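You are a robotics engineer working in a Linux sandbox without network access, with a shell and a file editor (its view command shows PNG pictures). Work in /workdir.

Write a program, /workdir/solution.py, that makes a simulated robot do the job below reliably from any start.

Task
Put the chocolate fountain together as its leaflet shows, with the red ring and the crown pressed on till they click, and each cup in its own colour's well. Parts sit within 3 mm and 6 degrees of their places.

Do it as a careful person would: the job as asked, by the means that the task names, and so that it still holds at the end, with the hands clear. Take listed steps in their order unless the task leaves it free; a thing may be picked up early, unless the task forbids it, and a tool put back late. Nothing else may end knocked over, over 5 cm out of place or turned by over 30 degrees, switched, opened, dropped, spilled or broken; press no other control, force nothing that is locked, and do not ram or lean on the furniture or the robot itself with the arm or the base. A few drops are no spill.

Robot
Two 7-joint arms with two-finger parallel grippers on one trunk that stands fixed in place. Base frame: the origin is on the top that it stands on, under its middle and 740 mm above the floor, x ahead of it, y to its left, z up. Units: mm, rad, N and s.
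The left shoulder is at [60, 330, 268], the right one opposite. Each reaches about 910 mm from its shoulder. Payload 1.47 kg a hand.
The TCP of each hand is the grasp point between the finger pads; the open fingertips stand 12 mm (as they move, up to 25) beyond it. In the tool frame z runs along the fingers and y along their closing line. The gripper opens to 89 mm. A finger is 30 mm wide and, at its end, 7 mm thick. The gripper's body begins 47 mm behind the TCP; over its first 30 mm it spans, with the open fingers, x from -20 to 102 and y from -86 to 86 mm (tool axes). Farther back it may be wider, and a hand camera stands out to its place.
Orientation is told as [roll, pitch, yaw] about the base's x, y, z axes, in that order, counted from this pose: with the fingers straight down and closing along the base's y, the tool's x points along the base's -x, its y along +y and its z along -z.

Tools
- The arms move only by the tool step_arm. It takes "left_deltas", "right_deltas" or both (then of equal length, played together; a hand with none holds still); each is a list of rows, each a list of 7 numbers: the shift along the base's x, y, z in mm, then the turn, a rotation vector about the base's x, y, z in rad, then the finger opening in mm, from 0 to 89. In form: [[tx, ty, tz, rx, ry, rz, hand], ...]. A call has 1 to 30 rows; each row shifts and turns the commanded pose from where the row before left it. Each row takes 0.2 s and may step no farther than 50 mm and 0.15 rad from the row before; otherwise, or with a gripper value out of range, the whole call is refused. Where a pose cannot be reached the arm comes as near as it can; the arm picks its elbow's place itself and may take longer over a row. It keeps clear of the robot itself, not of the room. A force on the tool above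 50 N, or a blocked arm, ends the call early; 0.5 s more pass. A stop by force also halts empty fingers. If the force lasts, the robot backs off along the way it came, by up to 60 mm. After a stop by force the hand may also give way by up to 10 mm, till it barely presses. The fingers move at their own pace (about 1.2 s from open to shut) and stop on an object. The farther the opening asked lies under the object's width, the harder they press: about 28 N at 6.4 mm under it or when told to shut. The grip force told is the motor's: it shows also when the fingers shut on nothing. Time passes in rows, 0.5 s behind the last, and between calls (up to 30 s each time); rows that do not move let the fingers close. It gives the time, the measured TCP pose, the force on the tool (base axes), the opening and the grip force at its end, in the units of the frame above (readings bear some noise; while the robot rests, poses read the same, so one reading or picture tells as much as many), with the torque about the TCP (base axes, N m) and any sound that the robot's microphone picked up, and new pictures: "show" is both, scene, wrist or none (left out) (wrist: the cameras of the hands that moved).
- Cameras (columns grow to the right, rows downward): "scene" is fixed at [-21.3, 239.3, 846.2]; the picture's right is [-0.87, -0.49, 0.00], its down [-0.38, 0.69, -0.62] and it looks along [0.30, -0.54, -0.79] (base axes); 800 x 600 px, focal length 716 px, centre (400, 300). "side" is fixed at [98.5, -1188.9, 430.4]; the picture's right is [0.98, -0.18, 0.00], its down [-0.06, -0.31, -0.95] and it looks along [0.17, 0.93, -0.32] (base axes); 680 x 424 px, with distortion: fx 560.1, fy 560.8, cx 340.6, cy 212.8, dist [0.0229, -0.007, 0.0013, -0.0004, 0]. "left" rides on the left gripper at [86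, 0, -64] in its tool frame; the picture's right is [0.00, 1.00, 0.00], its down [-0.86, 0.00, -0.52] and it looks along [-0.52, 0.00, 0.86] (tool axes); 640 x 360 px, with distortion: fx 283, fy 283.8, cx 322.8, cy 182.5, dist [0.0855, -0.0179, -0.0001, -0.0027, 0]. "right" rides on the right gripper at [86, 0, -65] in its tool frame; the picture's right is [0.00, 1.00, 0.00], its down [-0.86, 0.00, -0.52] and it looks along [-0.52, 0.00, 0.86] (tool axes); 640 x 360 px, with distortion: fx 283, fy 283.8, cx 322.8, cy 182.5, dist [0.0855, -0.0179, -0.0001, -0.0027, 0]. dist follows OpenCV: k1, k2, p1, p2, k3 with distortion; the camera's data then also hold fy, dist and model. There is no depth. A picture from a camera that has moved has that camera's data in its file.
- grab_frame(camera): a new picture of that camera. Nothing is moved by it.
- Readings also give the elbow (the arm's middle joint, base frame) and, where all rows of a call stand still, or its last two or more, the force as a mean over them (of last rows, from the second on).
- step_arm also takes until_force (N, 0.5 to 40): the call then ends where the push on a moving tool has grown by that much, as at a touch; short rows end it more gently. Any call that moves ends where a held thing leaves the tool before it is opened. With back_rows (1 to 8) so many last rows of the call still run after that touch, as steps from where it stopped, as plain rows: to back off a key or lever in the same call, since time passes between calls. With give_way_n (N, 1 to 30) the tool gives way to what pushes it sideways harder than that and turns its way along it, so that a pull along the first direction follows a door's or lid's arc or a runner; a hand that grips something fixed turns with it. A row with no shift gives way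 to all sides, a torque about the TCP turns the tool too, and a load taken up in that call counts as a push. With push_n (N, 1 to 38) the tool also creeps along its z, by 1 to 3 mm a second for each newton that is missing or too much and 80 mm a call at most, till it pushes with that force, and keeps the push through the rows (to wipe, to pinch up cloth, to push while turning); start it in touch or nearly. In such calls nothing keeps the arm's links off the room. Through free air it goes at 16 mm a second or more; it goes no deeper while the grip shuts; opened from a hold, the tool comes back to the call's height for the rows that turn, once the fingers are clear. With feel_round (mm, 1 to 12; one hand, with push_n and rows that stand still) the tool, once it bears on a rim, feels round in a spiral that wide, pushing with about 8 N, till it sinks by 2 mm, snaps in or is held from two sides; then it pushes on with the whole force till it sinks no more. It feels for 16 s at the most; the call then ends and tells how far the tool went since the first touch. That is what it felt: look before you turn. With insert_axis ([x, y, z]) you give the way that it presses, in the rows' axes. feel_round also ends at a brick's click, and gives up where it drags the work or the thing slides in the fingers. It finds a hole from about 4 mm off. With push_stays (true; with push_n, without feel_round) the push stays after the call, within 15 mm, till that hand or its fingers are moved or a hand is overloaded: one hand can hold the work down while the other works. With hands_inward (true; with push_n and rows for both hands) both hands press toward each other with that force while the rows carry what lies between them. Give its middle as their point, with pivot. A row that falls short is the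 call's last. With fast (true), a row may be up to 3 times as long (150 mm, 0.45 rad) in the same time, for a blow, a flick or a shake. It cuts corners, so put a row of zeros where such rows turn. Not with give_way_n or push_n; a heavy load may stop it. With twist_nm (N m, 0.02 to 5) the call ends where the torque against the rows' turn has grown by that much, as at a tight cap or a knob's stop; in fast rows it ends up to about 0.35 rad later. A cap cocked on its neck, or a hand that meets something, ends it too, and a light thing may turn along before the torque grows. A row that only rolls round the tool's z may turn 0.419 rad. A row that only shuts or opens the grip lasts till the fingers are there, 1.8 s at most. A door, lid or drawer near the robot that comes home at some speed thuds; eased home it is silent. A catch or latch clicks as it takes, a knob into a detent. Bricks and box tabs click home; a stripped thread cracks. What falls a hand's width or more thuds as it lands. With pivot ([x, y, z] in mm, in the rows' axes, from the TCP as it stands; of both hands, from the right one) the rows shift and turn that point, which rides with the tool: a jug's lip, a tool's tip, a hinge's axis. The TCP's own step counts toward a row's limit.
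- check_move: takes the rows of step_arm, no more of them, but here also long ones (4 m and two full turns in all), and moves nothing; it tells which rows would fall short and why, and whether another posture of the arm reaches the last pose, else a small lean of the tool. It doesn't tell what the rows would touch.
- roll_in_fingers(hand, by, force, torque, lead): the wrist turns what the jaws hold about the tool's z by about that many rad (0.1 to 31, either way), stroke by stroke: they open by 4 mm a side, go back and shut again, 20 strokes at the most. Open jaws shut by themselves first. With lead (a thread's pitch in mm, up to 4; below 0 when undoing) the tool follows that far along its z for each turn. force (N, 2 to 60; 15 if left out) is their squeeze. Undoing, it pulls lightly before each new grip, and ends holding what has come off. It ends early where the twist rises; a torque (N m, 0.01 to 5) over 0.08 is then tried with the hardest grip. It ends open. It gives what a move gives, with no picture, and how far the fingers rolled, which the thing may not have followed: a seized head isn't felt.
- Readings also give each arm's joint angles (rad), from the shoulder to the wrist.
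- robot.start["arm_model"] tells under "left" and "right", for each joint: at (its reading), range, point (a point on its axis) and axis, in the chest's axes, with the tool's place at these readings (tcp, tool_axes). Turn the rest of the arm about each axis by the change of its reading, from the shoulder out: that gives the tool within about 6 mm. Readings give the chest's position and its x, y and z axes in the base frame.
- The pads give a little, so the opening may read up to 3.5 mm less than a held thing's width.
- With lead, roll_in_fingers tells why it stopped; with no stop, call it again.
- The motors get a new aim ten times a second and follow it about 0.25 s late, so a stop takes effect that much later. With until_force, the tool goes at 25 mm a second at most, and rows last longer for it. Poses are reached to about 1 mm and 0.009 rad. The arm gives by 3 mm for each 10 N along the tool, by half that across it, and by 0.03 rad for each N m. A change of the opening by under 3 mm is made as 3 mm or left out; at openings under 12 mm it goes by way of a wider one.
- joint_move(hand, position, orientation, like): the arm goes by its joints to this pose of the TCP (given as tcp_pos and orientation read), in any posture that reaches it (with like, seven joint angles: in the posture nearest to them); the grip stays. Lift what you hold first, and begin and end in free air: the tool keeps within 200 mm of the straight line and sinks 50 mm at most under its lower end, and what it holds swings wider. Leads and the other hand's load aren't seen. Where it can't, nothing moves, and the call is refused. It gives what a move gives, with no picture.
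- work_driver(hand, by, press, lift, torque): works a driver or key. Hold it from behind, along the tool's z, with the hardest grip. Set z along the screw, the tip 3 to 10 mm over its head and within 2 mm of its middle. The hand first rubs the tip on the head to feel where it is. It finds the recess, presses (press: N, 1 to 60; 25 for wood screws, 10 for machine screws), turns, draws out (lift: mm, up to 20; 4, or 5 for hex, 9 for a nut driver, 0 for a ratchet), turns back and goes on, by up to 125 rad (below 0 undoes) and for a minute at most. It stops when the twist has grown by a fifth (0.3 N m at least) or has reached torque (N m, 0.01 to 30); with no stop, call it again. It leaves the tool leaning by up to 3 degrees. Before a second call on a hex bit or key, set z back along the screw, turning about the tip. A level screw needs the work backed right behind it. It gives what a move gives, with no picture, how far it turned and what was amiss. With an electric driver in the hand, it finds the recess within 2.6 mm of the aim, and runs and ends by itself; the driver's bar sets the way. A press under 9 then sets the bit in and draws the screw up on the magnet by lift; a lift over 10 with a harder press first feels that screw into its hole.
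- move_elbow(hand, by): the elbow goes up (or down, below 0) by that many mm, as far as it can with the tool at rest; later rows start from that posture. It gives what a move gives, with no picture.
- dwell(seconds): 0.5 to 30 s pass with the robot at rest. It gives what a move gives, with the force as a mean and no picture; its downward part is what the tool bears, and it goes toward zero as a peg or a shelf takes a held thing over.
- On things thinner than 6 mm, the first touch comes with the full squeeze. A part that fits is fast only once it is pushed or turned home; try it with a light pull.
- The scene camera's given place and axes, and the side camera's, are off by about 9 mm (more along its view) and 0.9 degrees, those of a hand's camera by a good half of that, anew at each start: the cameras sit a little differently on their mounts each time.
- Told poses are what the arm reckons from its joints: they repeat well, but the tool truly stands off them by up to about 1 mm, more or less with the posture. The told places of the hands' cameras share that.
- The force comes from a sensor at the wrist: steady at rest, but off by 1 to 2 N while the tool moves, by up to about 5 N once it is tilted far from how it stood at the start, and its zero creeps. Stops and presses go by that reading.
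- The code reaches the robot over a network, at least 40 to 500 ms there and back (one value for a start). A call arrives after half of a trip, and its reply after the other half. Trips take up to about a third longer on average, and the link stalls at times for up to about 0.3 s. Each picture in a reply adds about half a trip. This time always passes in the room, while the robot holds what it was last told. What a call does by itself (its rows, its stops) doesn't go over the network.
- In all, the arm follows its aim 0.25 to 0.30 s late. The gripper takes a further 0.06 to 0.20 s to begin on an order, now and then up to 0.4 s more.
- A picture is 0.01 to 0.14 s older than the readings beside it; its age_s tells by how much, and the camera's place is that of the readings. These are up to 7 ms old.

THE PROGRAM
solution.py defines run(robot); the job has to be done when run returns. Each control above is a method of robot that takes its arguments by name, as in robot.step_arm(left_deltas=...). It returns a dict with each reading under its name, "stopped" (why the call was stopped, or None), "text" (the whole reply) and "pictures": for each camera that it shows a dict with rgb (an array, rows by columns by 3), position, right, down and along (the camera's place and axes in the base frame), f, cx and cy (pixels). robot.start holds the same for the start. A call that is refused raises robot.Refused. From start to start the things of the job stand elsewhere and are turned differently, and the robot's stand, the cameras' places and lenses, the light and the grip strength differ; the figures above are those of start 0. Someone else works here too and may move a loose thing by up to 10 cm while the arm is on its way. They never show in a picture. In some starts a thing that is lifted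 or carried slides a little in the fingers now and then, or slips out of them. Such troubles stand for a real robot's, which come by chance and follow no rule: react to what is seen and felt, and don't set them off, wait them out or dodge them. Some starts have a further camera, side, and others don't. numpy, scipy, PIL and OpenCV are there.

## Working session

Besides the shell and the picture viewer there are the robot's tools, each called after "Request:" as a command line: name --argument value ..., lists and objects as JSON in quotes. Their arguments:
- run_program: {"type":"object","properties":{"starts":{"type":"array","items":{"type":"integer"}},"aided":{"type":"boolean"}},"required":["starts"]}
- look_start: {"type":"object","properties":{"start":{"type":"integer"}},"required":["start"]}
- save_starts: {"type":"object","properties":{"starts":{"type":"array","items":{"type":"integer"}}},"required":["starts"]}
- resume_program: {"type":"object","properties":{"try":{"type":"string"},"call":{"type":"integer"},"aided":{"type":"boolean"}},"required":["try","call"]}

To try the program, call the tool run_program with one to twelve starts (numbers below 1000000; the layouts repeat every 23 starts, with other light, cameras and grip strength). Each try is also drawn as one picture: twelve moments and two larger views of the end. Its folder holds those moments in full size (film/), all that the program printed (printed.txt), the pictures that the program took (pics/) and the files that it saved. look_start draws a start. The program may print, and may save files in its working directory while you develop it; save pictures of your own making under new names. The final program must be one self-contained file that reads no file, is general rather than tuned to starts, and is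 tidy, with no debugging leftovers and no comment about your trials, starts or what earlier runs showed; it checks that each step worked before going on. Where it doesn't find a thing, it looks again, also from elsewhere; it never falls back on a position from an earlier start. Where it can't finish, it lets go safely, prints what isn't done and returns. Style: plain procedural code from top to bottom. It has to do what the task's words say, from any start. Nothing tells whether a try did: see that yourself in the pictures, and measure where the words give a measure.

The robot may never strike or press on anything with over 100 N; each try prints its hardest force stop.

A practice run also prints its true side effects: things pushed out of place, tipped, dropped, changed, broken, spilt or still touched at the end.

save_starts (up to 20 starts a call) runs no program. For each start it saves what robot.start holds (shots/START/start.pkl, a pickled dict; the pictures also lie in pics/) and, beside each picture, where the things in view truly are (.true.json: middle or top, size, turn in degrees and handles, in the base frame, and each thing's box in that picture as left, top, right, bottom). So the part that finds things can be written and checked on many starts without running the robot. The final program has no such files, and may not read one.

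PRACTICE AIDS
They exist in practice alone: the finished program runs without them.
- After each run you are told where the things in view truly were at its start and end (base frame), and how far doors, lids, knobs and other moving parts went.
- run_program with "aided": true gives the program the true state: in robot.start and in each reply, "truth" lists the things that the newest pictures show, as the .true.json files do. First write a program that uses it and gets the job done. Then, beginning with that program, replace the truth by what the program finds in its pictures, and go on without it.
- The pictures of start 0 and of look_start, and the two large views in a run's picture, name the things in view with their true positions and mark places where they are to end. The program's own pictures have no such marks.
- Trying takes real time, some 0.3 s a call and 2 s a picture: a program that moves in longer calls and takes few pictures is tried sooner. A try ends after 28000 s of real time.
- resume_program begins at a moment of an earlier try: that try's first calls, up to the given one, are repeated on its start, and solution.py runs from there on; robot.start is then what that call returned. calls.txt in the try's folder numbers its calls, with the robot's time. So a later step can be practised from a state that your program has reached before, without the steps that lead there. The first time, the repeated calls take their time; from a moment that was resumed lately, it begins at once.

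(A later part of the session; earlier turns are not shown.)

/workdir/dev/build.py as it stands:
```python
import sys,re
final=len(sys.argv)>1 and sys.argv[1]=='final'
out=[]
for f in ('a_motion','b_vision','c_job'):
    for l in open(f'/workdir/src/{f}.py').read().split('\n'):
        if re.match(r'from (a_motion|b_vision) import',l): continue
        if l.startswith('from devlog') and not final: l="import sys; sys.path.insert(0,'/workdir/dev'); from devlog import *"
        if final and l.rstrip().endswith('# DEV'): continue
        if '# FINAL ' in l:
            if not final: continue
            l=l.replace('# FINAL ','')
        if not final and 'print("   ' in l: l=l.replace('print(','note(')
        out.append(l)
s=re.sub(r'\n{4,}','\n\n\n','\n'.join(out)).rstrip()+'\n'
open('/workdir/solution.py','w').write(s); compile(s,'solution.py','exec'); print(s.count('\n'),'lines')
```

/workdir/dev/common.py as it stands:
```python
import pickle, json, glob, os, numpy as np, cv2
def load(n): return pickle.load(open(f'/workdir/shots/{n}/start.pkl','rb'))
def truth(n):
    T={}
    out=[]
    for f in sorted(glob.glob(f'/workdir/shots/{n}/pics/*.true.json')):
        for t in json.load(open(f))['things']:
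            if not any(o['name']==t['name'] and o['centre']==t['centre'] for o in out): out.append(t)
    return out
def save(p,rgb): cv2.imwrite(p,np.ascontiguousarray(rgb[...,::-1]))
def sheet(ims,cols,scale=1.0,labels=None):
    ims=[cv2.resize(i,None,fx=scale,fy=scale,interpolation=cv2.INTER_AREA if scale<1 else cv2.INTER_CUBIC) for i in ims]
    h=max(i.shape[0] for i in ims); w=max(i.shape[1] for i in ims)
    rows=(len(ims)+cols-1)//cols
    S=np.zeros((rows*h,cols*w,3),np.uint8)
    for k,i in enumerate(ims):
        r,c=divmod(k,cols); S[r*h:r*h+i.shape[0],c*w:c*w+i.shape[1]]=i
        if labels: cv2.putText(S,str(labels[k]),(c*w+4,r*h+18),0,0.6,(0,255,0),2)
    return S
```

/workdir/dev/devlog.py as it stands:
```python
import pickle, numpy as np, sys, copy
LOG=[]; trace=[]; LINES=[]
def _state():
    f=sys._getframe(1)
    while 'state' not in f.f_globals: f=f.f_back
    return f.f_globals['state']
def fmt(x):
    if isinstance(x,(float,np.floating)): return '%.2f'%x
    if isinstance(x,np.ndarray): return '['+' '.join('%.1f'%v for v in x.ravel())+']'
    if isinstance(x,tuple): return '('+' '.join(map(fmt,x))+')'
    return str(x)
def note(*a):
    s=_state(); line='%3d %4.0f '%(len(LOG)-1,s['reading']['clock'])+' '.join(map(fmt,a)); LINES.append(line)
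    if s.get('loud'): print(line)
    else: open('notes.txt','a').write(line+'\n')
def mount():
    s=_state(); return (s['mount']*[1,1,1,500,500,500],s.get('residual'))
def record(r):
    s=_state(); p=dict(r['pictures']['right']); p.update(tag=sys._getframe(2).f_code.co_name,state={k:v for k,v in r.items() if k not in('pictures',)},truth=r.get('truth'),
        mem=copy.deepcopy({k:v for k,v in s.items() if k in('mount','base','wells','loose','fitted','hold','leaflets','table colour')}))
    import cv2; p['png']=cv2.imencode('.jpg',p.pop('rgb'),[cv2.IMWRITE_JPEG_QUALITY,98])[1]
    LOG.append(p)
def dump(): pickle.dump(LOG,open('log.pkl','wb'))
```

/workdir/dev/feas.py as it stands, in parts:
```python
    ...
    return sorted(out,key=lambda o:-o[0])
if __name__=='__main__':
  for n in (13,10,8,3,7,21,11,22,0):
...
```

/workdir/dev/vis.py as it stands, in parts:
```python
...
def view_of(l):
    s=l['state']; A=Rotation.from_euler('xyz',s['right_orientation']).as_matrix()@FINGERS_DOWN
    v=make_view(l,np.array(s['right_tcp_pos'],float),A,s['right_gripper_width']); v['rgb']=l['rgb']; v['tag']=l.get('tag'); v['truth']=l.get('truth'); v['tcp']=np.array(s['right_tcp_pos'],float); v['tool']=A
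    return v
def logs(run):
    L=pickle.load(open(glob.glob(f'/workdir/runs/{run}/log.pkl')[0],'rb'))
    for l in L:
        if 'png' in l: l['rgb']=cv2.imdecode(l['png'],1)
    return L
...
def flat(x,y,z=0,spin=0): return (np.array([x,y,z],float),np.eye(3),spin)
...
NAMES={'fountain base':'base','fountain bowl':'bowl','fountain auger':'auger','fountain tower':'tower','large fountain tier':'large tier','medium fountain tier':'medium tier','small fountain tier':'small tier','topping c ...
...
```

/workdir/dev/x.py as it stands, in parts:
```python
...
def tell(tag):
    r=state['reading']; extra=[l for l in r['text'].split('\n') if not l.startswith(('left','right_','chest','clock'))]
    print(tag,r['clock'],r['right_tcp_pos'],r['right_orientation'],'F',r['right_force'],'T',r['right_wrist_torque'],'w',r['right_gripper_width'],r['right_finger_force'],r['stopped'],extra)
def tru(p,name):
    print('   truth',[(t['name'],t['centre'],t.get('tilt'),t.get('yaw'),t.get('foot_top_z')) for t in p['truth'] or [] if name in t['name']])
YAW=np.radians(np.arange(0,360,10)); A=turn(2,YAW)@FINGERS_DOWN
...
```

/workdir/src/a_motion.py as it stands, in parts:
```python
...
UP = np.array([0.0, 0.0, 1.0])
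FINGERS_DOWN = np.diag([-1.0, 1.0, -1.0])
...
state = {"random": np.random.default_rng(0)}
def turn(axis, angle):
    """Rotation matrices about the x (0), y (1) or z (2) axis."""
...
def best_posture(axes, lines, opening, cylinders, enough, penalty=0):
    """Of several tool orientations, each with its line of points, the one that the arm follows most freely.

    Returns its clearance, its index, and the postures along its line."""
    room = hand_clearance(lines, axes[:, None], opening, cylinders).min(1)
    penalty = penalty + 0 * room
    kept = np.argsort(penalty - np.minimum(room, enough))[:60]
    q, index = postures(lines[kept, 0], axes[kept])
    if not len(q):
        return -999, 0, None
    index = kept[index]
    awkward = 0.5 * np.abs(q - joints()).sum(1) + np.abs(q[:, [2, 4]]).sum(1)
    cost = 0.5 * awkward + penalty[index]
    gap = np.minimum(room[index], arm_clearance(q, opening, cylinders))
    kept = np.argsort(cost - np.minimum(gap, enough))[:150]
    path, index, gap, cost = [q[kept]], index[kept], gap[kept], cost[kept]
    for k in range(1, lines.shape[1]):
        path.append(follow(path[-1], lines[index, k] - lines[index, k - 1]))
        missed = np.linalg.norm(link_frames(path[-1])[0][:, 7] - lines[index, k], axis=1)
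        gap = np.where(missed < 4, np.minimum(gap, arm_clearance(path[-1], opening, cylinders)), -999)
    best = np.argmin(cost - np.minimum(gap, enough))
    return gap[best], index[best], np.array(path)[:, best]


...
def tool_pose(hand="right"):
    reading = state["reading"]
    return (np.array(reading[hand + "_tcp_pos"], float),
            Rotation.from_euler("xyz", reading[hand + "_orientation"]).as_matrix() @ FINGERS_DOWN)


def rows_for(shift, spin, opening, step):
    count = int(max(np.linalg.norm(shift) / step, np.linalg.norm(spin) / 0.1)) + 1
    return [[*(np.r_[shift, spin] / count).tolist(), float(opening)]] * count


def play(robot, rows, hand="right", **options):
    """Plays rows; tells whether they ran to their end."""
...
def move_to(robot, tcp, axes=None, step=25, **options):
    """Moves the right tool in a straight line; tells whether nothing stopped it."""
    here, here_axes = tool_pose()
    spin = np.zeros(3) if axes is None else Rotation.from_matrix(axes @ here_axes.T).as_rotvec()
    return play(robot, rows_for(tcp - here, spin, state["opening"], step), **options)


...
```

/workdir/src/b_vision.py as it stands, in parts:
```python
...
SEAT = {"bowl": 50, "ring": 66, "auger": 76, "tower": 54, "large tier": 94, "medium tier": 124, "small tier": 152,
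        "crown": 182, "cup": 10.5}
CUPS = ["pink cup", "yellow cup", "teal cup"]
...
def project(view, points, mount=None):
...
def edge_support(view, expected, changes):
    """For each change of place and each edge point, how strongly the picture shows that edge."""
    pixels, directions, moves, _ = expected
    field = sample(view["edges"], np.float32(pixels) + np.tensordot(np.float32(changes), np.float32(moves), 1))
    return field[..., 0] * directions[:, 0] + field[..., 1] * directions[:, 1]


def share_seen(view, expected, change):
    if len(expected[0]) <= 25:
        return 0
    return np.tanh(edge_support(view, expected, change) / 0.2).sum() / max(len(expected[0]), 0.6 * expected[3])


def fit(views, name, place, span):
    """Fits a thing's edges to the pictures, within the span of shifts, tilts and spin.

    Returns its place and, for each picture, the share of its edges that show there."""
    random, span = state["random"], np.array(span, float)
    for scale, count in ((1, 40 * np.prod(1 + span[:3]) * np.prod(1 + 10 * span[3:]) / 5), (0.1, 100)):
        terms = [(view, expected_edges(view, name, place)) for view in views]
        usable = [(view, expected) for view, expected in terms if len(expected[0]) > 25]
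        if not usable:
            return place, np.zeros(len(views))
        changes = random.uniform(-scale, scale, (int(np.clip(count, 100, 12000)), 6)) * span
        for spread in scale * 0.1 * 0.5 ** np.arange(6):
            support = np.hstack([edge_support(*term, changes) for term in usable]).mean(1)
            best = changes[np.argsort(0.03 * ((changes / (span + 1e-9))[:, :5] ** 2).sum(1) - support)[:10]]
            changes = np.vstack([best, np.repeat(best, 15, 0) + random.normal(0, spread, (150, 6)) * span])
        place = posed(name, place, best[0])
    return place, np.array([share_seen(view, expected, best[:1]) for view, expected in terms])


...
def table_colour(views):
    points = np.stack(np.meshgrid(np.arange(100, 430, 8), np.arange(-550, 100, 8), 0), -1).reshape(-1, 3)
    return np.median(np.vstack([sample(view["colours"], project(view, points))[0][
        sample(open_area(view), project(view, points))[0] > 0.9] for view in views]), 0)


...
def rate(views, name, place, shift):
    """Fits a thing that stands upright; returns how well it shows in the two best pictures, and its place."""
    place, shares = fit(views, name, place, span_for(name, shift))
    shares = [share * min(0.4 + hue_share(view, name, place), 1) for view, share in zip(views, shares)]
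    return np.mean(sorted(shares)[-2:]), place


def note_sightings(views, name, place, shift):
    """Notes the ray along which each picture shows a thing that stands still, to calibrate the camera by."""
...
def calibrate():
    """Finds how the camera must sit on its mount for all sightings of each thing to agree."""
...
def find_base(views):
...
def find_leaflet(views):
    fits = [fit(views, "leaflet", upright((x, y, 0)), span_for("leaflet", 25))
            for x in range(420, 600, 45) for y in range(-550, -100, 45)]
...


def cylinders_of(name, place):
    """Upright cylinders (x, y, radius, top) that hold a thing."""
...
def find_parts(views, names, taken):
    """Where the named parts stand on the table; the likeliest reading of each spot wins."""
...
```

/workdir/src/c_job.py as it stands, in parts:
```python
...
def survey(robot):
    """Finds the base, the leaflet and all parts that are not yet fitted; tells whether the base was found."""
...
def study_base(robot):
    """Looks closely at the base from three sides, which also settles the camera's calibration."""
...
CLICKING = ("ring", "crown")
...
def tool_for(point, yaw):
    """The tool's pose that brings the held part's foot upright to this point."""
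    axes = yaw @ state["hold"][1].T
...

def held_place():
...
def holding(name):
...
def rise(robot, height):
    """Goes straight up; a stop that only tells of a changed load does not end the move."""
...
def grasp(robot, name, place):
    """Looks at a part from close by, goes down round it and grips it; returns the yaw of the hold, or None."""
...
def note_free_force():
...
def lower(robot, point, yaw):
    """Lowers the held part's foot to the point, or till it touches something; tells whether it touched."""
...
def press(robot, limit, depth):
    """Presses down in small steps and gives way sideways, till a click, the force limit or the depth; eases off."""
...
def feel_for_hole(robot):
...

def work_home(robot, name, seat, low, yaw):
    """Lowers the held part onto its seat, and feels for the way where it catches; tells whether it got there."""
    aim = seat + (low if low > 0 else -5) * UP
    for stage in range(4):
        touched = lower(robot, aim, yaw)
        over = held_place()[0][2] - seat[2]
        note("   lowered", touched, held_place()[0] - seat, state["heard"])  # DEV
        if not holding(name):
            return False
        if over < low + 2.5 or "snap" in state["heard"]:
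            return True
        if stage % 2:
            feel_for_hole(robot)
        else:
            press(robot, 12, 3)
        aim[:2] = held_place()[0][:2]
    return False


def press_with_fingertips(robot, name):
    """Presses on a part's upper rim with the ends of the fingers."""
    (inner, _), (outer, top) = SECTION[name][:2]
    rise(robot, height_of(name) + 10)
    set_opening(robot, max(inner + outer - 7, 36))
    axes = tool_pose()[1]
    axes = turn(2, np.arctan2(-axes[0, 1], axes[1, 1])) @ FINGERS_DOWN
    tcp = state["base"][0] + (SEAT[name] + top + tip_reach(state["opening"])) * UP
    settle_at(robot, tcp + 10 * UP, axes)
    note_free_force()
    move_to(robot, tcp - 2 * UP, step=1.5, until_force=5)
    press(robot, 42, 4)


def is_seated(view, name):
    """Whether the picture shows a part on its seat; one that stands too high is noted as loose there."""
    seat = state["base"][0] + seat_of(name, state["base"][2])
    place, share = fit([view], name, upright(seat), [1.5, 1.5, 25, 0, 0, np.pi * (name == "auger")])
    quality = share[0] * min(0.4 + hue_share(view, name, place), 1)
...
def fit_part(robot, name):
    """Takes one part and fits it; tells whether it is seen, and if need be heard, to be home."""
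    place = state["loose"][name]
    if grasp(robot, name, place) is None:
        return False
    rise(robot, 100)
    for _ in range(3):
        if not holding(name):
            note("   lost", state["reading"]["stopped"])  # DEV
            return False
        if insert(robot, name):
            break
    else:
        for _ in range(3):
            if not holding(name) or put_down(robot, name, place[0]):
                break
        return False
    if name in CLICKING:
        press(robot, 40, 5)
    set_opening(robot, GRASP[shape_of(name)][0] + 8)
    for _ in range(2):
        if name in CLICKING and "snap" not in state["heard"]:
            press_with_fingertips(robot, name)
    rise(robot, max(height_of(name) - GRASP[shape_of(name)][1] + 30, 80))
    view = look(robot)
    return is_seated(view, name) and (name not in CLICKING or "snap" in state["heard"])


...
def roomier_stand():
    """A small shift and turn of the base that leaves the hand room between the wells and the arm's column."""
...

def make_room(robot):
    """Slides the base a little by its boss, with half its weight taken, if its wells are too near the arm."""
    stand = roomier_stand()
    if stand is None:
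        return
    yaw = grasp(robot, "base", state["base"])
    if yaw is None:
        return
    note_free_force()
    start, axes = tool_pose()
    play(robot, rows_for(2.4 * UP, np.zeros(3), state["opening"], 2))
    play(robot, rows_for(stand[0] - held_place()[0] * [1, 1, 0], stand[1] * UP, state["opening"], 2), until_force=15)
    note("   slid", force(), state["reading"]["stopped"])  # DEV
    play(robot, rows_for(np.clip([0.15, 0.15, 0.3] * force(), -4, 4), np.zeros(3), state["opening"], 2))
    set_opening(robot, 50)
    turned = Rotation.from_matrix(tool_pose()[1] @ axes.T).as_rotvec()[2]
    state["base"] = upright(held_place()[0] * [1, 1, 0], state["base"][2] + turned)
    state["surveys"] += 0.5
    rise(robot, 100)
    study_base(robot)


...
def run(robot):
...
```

```bash
cd /workdir/dev && cat > aug2.py <<'EOF'
from vis import *
L=logs('020_start46')
ims=[]
for i in (51,52,53,54,55,56):
    l=L[i]; v=view_of(l); state.update(l['mem'])
    if i<=53: place=flat(283,-482.5,0,0)
    elif i<56:
        h=l['mem']['hold']; place=(v['tcp']+v['tool']@h[0],v['tool']@h[1],h[2])
    else: place=flat(227,-178,76,0)
    px=project(v,place[0]+np.array([[0,0,0],[0,0,122]])); c=px.mean(0); h=int(max(np.abs(px[0]-px[1]).max()*0.65,40))
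    ims.append(cv2.resize(cv2.getRectSubPix(l['rgb'],(2*h,2*h),tuple(map(float,c))),(520,520),interpolation=cv2.INTER_CUBIC))
save('aug',np.vstack([np.hstack(ims[:3]),np.hstack(ims[3:])]))
EOF
grep -n "def save" -A4 common.py; python3 aug2.py
```

```text
10:def save(p,rgb): cv2.imwrite(p,np.ascontiguousarray(rgb[...,::-1]))
11-def sheet(ims,cols,scale=1.0,labels=None):
12-    ims=[cv2.resize(i,None,fx=scale,fy=scale,interpolation=cv2.INTER_AREA if scale<1 else cv2.INTER_CUBIC) for i in ims]
13-    h=max(i.shape[0] for i in ims); w=max(i.shape[1] for i in ims)
14-    rows=(len(ims)+cols-1)//colsTraceback (most recent call last):
  File "/workdir/dev/aug2.py", line 12, in <module>
    save('aug',np.vstack([np.hstack(ims[:3]),np.hstack(ims[3:])]))
    ~~~~^^^^^^^^^^^^^^^^^^^^^^^^^^^^^^^^^^^^^^^^^^^^^^^^^^^^^^^^^^
  File "/workdir/dev/common.py", line 10, in save
    def save(p,rgb): cv2.imwrite(p,np.ascontiguousarray(rgb[...,::-1]))
                     ~~~~~~~~~~~^^^^^^^^^^^^^^^^^^^^^^^^^^^^^^^^^^^^^^^
cv2.error: OpenCV(4.12.0) /io/opencv/modules/imgcodecs/src/loadsave.cpp:1051: error: (-2:Unspecified error) could not find a writer for the specified extension in function 'imwrite_'
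```

```bash
cd /workdir/dev && sed -i "s#save('aug',#save('/tmp/aug.png',#" aug2.py && python3 aug2.py
```

```text
(no output)
```

View /tmp/aug.png

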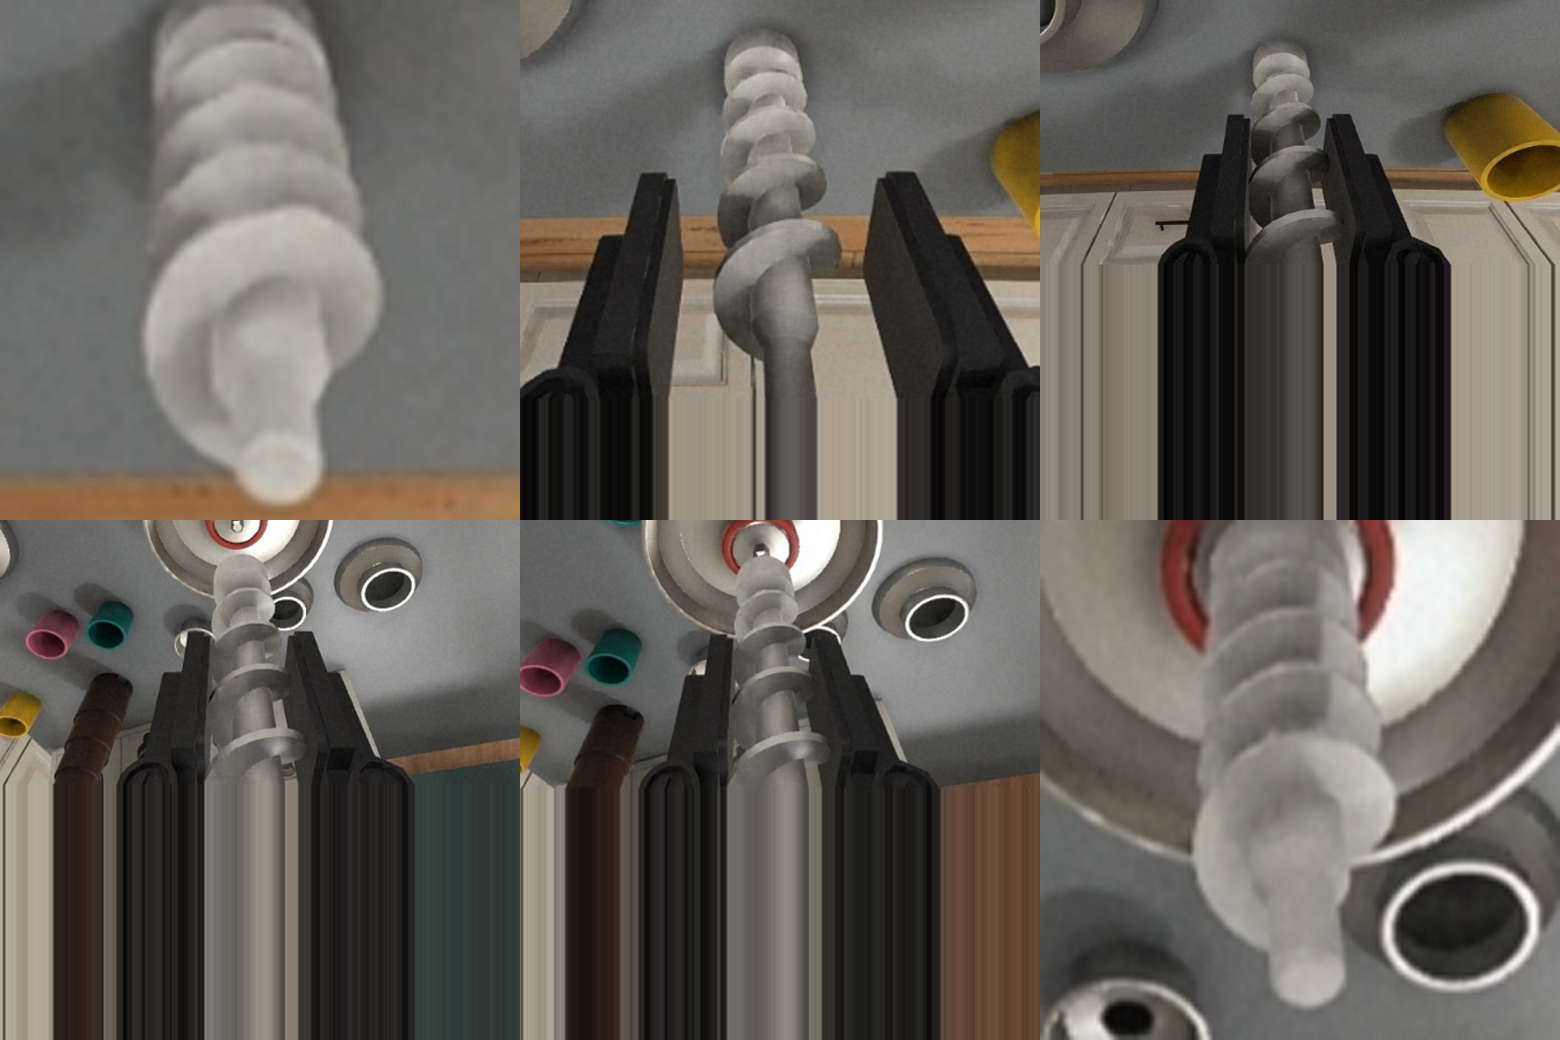

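```bash
cd /workdir/dev && cat > held.py <<'EOF'
from vis import *
def report(run):
    L=logs(run)
    for i,l in enumerate(L[:-1]):
        if l['tag'] not in('grasp','insert','see_load'): continue
        s=l['state']
        if s['right_finger_force']<5: continue
        tcp=np.array(s['right_tcp_pos']); A=Rotation.from_euler('xyz',s['right_orientation']).as_matrix()@FINGERS_DOWN
        h=L[i+1]['mem']['hold']; o=tcp+A@h[0]; ax=A@h[1]
        T=[t for t in l['truth'] or [] if t['name'] in NAMES and 'base' not in t['name']]
        if not T: continue
        t=min(T,key=lambda t:np.linalg.norm(np.array(t['centre'])-o-[0,0,15])+abs(t['foot_top_z'][0]-o[2]))
        H=t['size'][2]; c=o+ax[:,2]*H/2
        print(i,l['tag'],t['name'],'est-true',(c-t['centre']).round(1),'tilt est %.0f true %s'%(np.degrees(np.arccos(ax[2,2])),t['tilt']),'true in tool',((np.array(t['centre'])-tcp)@A).round(1), s['right_gripper_width'],s['right_finger_force'])
if __name__=='__main__': report(sys.argv[1])
EOF
python3 held.py 020_start46
```

```text
17 grasp small fountain tier est-true [-117.   -38.3   -0.4] tilt est 0 true 0 true in tool [122.3 -16.   65.8] 33.6 23.8
23 grasp fountain bowl est-true [-0.8 -1.9 -0.1] tilt est 0 true 0 true in tool [ 1.1 -0.2 15.6] 41.6 24.5
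24 insert fountain bowl est-true [-0.3 -1.6 -0.5] tilt est 0 true 1 true in tool [ 0.8 -0.1 15.3] 41.6 25.2
25 insert fountain bowl est-true [-0.8 -1.9 -0.2] tilt est 0 true 0 true in tool [ 1.3  0.6 15.4] 41.6 25.0
26 insert fountain bowl est-true [-0.8 -1.8 -0.1] tilt est 0 true 1 true in tool [ 1.2  0.6 15.6] 41.6 24.8
41 grasp fountain bowl est-true [ 0.3 -0.7  0. ] tilt est 0 true 0 true in tool [-0.3  0.1 15.7] 41.3 22.6
42 insert fountain bowl est-true [-0.1 -0.7  0. ] tilt est 0 true 0 true in tool [-0.8  0.2 15.6] 41.3 22.5
43 insert fountain bowl est-true [-0.5 -1.4  0.4] tilt est 0 true 0 true in tool [-1.   0.1 15.7] 41.3 23.0
47 grasp sealing ring est-true [ 0.4 -1.3 -0.1] tilt est 0 true 0 true in tool [ 0.3  0.4 19.8] 43.5 22.1
48 insert sealing ring est-true [-0.8 -1.   0.2] tilt est 1 true 0 true in tool [-0.5 -0.3 20.3] 43.5 22.9
49 insert sealing ring est-true [ 0.1 -1.2  0.2] tilt est 1 true 0 true in tool [-0.3  0.5 20.6] 43.5 22.1
53 grasp fountain auger est-true [-0.7 -1.  -0.3] tilt est 1 true 0 true in tool [ 1.4  0.5 18.6] 25.6 21.7
54 insert fountain auger est-true [ 0.2 -1.2 -1.2] tilt est 1 true 1 true in tool [ 0.8 -0.1 18.6] 25.6 21.5
55 insert fountain auger est-true [ 1.7 -2.  -1.8] tilt est 1 true 1 true in tool [ 1.2  0.5 18.7] 25.6 21.7
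59 grasp fountain tower est-true [-0.5 -1.1  0.5] tilt est 1 true 0 true in tool [ 1.6 -0.1 44.3] 40.6 23.5
60 insert fountain tower est-true [-0.6 -1.  -0. ] tilt est 1 true 1 true in tool [ 1.1 -0.  44.4] 40.6 23.7
61 insert fountain tower est-true [-0.9 -1.5  0.4] tilt est 0 true 1 true in tool [ 1.2  0.3 44.4] 40.6 23.5
65 grasp large fountain tier est-true [-0.4 -1.6 -0.2] tilt est 0 true 0 true in tool [-0.1 -0.1 25.2] 54.4 23.8
66 insert large fountain tier est-true [ 0.4 -1.4 -0.1] tilt est 0 true 0 true in tool [ 0.5  0.3 25.9] 54.4 23.9
67 insert large fountain tier est-true [-0.2 -0.7 -0.8] tilt est 1 true 1 true in tool [-0.2 -0.2 25.3] 54.4 23.7
71 grasp medium fountain tier est-true [-0.1 -0.9 -0.4] tilt est 0 true 0 true in tool [-0.  -0.  25.4] 47.7 21.4
72 insert medium fountain tier est-true [ 0.7 -0.5 -0.5] tilt est 0 true 0 true in tool [ 0.4 -0.3 25.7] 47.7 21.8
73 insert medium fountain tier est-true [ 0.6 -1.2  0.1] tilt est 0 true 0 true in tool [-0.   0.3 26.2] 47.7 22.2
77 grasp small fountain tier est-true [ 0.1 -1.5 -0.9] tilt est 0 true 0 true in tool [ 1.6  0.  25.7] 42.9 24.9
78 insert small fountain tier est-true [-0.1 -1.3 -0.4] tilt est 0 true 0 true in tool [ 1.1  0.5 26.5] 42.9 25.0
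79 insert small fountain tier est-true [-0.  -1.2 -0.7] tilt est 0 true 0 true in tool [ 0.8  0.4 25.9] 42.9 24.6
83 grasp fountain crown est-true [-0.8 -1.6  0.3] tilt est 0 true 0 true in tool [ 1.2  0.7 17. ] 49.6 21.7
84 insert fountain crown est-true [ 0.5 -1.6 -0.2] tilt est 0 true 1 true in tool [ 1.  -0.1 16.9] 49.6 22.5
85 insert fountain crown est-true [-0.4 -2.4 -0.6] tilt est 0 true 0 true in tool [ 0.8  0.7 17.1] 49.6 22.0
89 grasp topping cup est-true [ 0.1 -0.9 -0.3] tilt est 0 true 0 true in tool [-2.6 -0.1 28.7] 38.4 16.9
90 insert topping cup est-true [-1.5 -1.7 -1.8] tilt est 7 true 0 true in tool [-2.7  0.1 28.3] 38.4 16.3
91 insert topping cup est-true [-1.4 -2.2 -2.2] tilt est 0 true 7 true in tool [-2.3 -0.3 28.5] 38.4 16.6
95 grasp topping cup est-true [-0.7 -1.1  0.6] tilt est 0 true 0 true in tool [-0.9 -0.1 27.7] 38.4 16.8
96 insert topping cup est-true [-1.1 -1.3 -1.5] tilt est 0 true 0 true in tool [-1.  -0.4 28.1] 38.4 16.5
97 insert topping cup est-true [-0.7 -1.4 -0.8] tilt est 0 true 0 true in tool [-1.6 -0.1 27.8] 38.4 16.6
101 grasp topping cup est-true [-0.5 -1.9  0.1] tilt est 0 true 0 true in tool [-6.5  0.4 27.6] 38.4 17.1
102 insert topping cup est-true [-0.2 -0.4 -1.6] tilt est 2 true 0 true in tool [-6.   0.1 28.4] 38.4 16.6
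103 insert topping cup est-true [-0.1 -0.8 -1.1] tilt est 3 true 3 true in tool [-5.9  0.2 28.4] 38.4 15.9
```

```bash
cd /workdir && python3 - <<'EOF'
import re
p='src/b_vision.py'; s=open(p).read()
s=s.replace('''def share_seen(view, expected, change):
    if len(expected[0]) <= 25:
        return 0
    return np.tanh(edge_support(view, expected, change) / 0.2).sum() / max(len(expected[0]), 0.6 * expected[3])
''','''def share_seen(view, expected, change):
    """The share of a thing's edges that show; it counts for less if most are out of sight, unless behind a load."""
    count = len(expected[0]) if "load" in view else max(len(expected[0]), 0.6 * expected[3])
    return np.tanh(edge_support(view, expected, change) / 0.2).sum() / count if len(expected[0]) > 25 else 0
''')
open(p,'w').write(s)
p='src/a_motion.py'; s=open(p).read()
s=s.replace("np.abs(q[:, [2, 4]]).sum(1)\n","np.abs(q[:, [2, 4]]).sum(1) + 10 * (np.abs(q[:, 6]) > 2.4)\n")
open(p,'w').write(s)
p='src/c_job.py'; s=open(p).read()
s=s.replace('''def work_home(robot, name, seat, low, yaw):
    """Lowers the held part onto its seat, and feels for the way where it catches; tells whether it got there."""
    aim = seat + (low if low > 0 else -5) * UP
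    for stage in range(4):
        touched = lower(robot, aim, yaw)
        over = held_place()[0][2] - seat[2]
        note("   lowered", touched, held_place()[0] - seat, state["heard"])  # DEV
        if not holding(name):
            return False
        if over < low + 2.5 or "snap" in state["heard"]:
            return True
        if stage % 2:
            feel_for_hole(robot)
        else:
            press(robot, 12, 3)
        aim[:2] = held_place()[0][:2]
    return False
''','''def work_home(robot, name, seat, low, yaw):
    """Lowers the held part onto its seat, and feels for the way where it catches; tells whether it got there."""
    aim = seat + (low if low > 0 else -5) * UP
    twists = [0.22, 0.22, -0.66, -0.22] if name == "auger" else []
    for remedy in twists + ["press", "feel", "press", None]:
        touched = lower(robot, aim, yaw)
        over = held_place()[0][2] - seat[2]
        note("   lowered", touched, held_place()[0] - seat, state["heard"])  # DEV
        if not holding(name):
            return False
        if over < low + 3 or "snap" in state["heard"]:
            return True
        if remedy == "press":
            press(robot, 12, 3)
            aim[:2] = held_place()[0][:2]
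        elif remedy == "feel":
            feel_for_hole(robot)
            aim[:2] = held_place()[0][:2]
        elif remedy:
            rise(robot, 3)
            yaw = turn(2, remedy) @ yaw
            move_to(robot, *tool_for(held_place()[0], yaw))
    return False


def centre_on_pin(robot):
    """Turns the seated auger to both ends of its play on the hex pin, and leaves it halfway between them."""
    rise(robot, 1)
    ends = []
    for way in (1, -1):
        rows = [[0, 0, 0, 0, 0, 0.016 * way, float(state["opening"])]] * 30
        play(robot, rows, twist_nm=0.06, pivot=(held_place()[0] - tool_pose()[0]).tolist())
        ends.append(tool_pose()[1])
        note("   twisted", np.degrees(state["reading"]["right_orientation"]), 100 * np.array(state["reading"]["right_wrist_torque"]), state["reading"]["stopped"])  # DEV
    back = Rotation.from_matrix(ends[0] @ ends[1].T).as_rotvec()[2] / 2
    play(robot, rows_for(np.zeros(3), back * UP, state["opening"], 2), pivot=(held_place()[0] - tool_pose()[0]).tolist())
''')
s=s.replace('''    if name in CLICKING:
        press(robot, 40, 5)
''','''    if name in CLICKING:
        press(robot, 40, 3)
    if name == "auger":
        centre_on_pin(robot)
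''')
s=s.replace('''def make_room(robot):
    """Slides the base a little by its boss, with half its weight taken, if its wells are too near the arm."""
    stand = roomier_stand()
    if stand is None:
        return
    yaw = grasp(robot, "base", state["base"])
    if yaw is None:
        return
    note_free_force()
''','''def make_room(robot):
    """Slides the base a little by its boss, with half its weight taken, if its wells are too near the arm."""
    for _ in range(3):
        stand = roomier_stand()
        if stand is None:
            return
        if grasp(robot, "base", state["base"]) is not None:
            break
        survey(robot)
        study_base(robot)
    else:
        return
    note_free_force()
''')
open(p,'w').write(s)
p='dev/devlog.py'; s=open(p).read()
s=s.replace("def dump(): pickle.dump(LOG,open('log.pkl','wb'))","""def dump():
    import resource,time
    note('end rss',resource.getrusage(0).ru_maxrss//1024,'cpu',time.process_time())
    pickle.dump(LOG,open('log.pkl','wb'))""")
open(p,'w').write(s)
EOF
python3 dev/build.py; cat > /tmp/mem.py <<'EOF'
import sys; sys.path[:0]=['/workdir/dev']
from vis import *
import resource,time
print(resource.getrusage(0).ru_maxrss//1024)
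L=pickle.load(open('/workdir/runs/020_start46/log.pkl','rb'))[:12]
for l in L: l['rgb']=cv2.imdecode(l['png'],1)
state.update(L[-1]['mem']); views=[view_of(l) for l in L]
print(resource.getrusage(0).ru_maxrss//1024)
t=time.time(); state['table colour']=table_colour(views); b=find_base(views); note_sightings(views,'base',b,16); calibrate(); q,b=rate(views,'base',b,12)
print(resource.getrusage(0).ru_maxrss//1024,time.time()-t,time.process_time())
f=find_parts(views,list(SEAT)[:-1]+CUPS,cylinders_of('base',b)); print(resource.getrusage(0).ru_maxrss//1024,time.time()-t,time.process_time())
find_leaflet(views); print(resource.getrusage(0).ru_maxrss//1024,time.time()-t,time.process_time())
EOF
python3 /tmp/mem.py; free -m
```

```text
1232 lines
90
177
249 2.8010220527648926 4.399400389
381 29.336130619049072 36.219050481
381 32.5621554851532 42.489912611
               total        used        free      shared  buff/cache   available
Mem:            3984         336        3564          13         305        3647
Swap:              0           0           0
```

```bash
cd /workdir && python3 - <<'EOF'
p='src/b_vision.py'; s=open(p).read()
s=s.replace('''            support = np.hstack([edge_support(*term, changes) for term in usable]).mean(1)
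''','''            support = np.hstack([sum(edge_support(*term, some).sum(1) for term in usable)
                                 for some in np.array_split(changes, len(changes) // 1000 + 1)])
            support /= sum(len(expected[0]) for _, expected in usable)
''')
open(p,'w').write(s)
EOF
cat > /tmp/prof.py <<'EOF'
import sys; sys.path[:0]=['/workdir/dev']
from vis import *
import resource,time,cProfile,pstats
L=pickle.load(open('/workdir/runs/020_start46/log.pkl','rb'))[:12]
for l in L: l['rgb']=cv2.imdecode(l['png'],1)
state.update(L[-1]['mem']); views=[view_of(l) for l in L]
state['table colour']=table_colour(views); b=find_base(views); note_sightings(views,'base',b,16); calibrate(); q,b=rate(views,'base',b,12)
cProfile.run("f=find_parts(views,list(SEAT)[:-1]+CUPS,cylinders_of('base',b))",'/tmp/p.out'); print(resource.getrusage(0).ru_maxrss//1024,time.process_time())
pstats.Stats('/tmp/p.out').sort_stats('cumtime').print_stats(16)
EOF
python3 /tmp/prof.py | cut -c1-150
```

```text
229 35.41062065
Thu Dec 31 02:22:36 2026    /tmp/p.out

         3804949 function calls in 25.594 seconds

   Ordered by: cumulative time
   List reduced from 197 to 16 due to restriction <16>

   ncalls  tottime  percall  cumtime  percall filename:lineno(function)
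        1    0.000    0.000   25.594   25.594 {built-in method builtins.exec}
        1    0.000    0.000   25.594   25.594 <string>:1(<module>)
        1    0.012    0.012   25.594   25.594 /workdir/src/b_vision.py:392(find_parts)
       11    0.038    0.003   16.762    1.524 /workdir/src/b_vision.py:285(likely_spots)
      132    0.453    0.003   16.335    0.124 /workdir/src/b_vision.py:257(evidence)
      756   10.802    0.014   10.802    0.014 {filter2D}
       66    0.004    0.000    8.817    0.134 /workdir/src/b_vision.py:316(rate)
       66    0.089    0.001    8.468    0.128 /workdir/src/b_vision.py:194(fit)
     1584    0.235    0.000    5.674    0.004 /workdir/src/b_vision.py:168(expected_edges)
     1584    1.230    0.001    3.694    0.002 /workdir/src/b_vision.py:65(outline)
    10183    0.049    0.000    3.217    0.000 /workdir/src/b_vision.py:136(sample)
    10183    2.671    0.000    2.671    0.000 {remap}
     1656    0.012    0.000    2.590    0.002 {built-in method builtins.sum}
     6942    0.011    0.000    2.574    0.000 /workdir/src/b_vision.py:206(<genexpr>)
     6547    0.660    0.000    2.486    0.000 /workdir/src/b_vision.py:181(edge_support)
      288    1.161    0.004    2.155    0.007 /workdir/src/b_vision.py:104(edge_field)
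```

```bash
cd /workdir && python3 dev/build.py
```

```text
1234 lines
```

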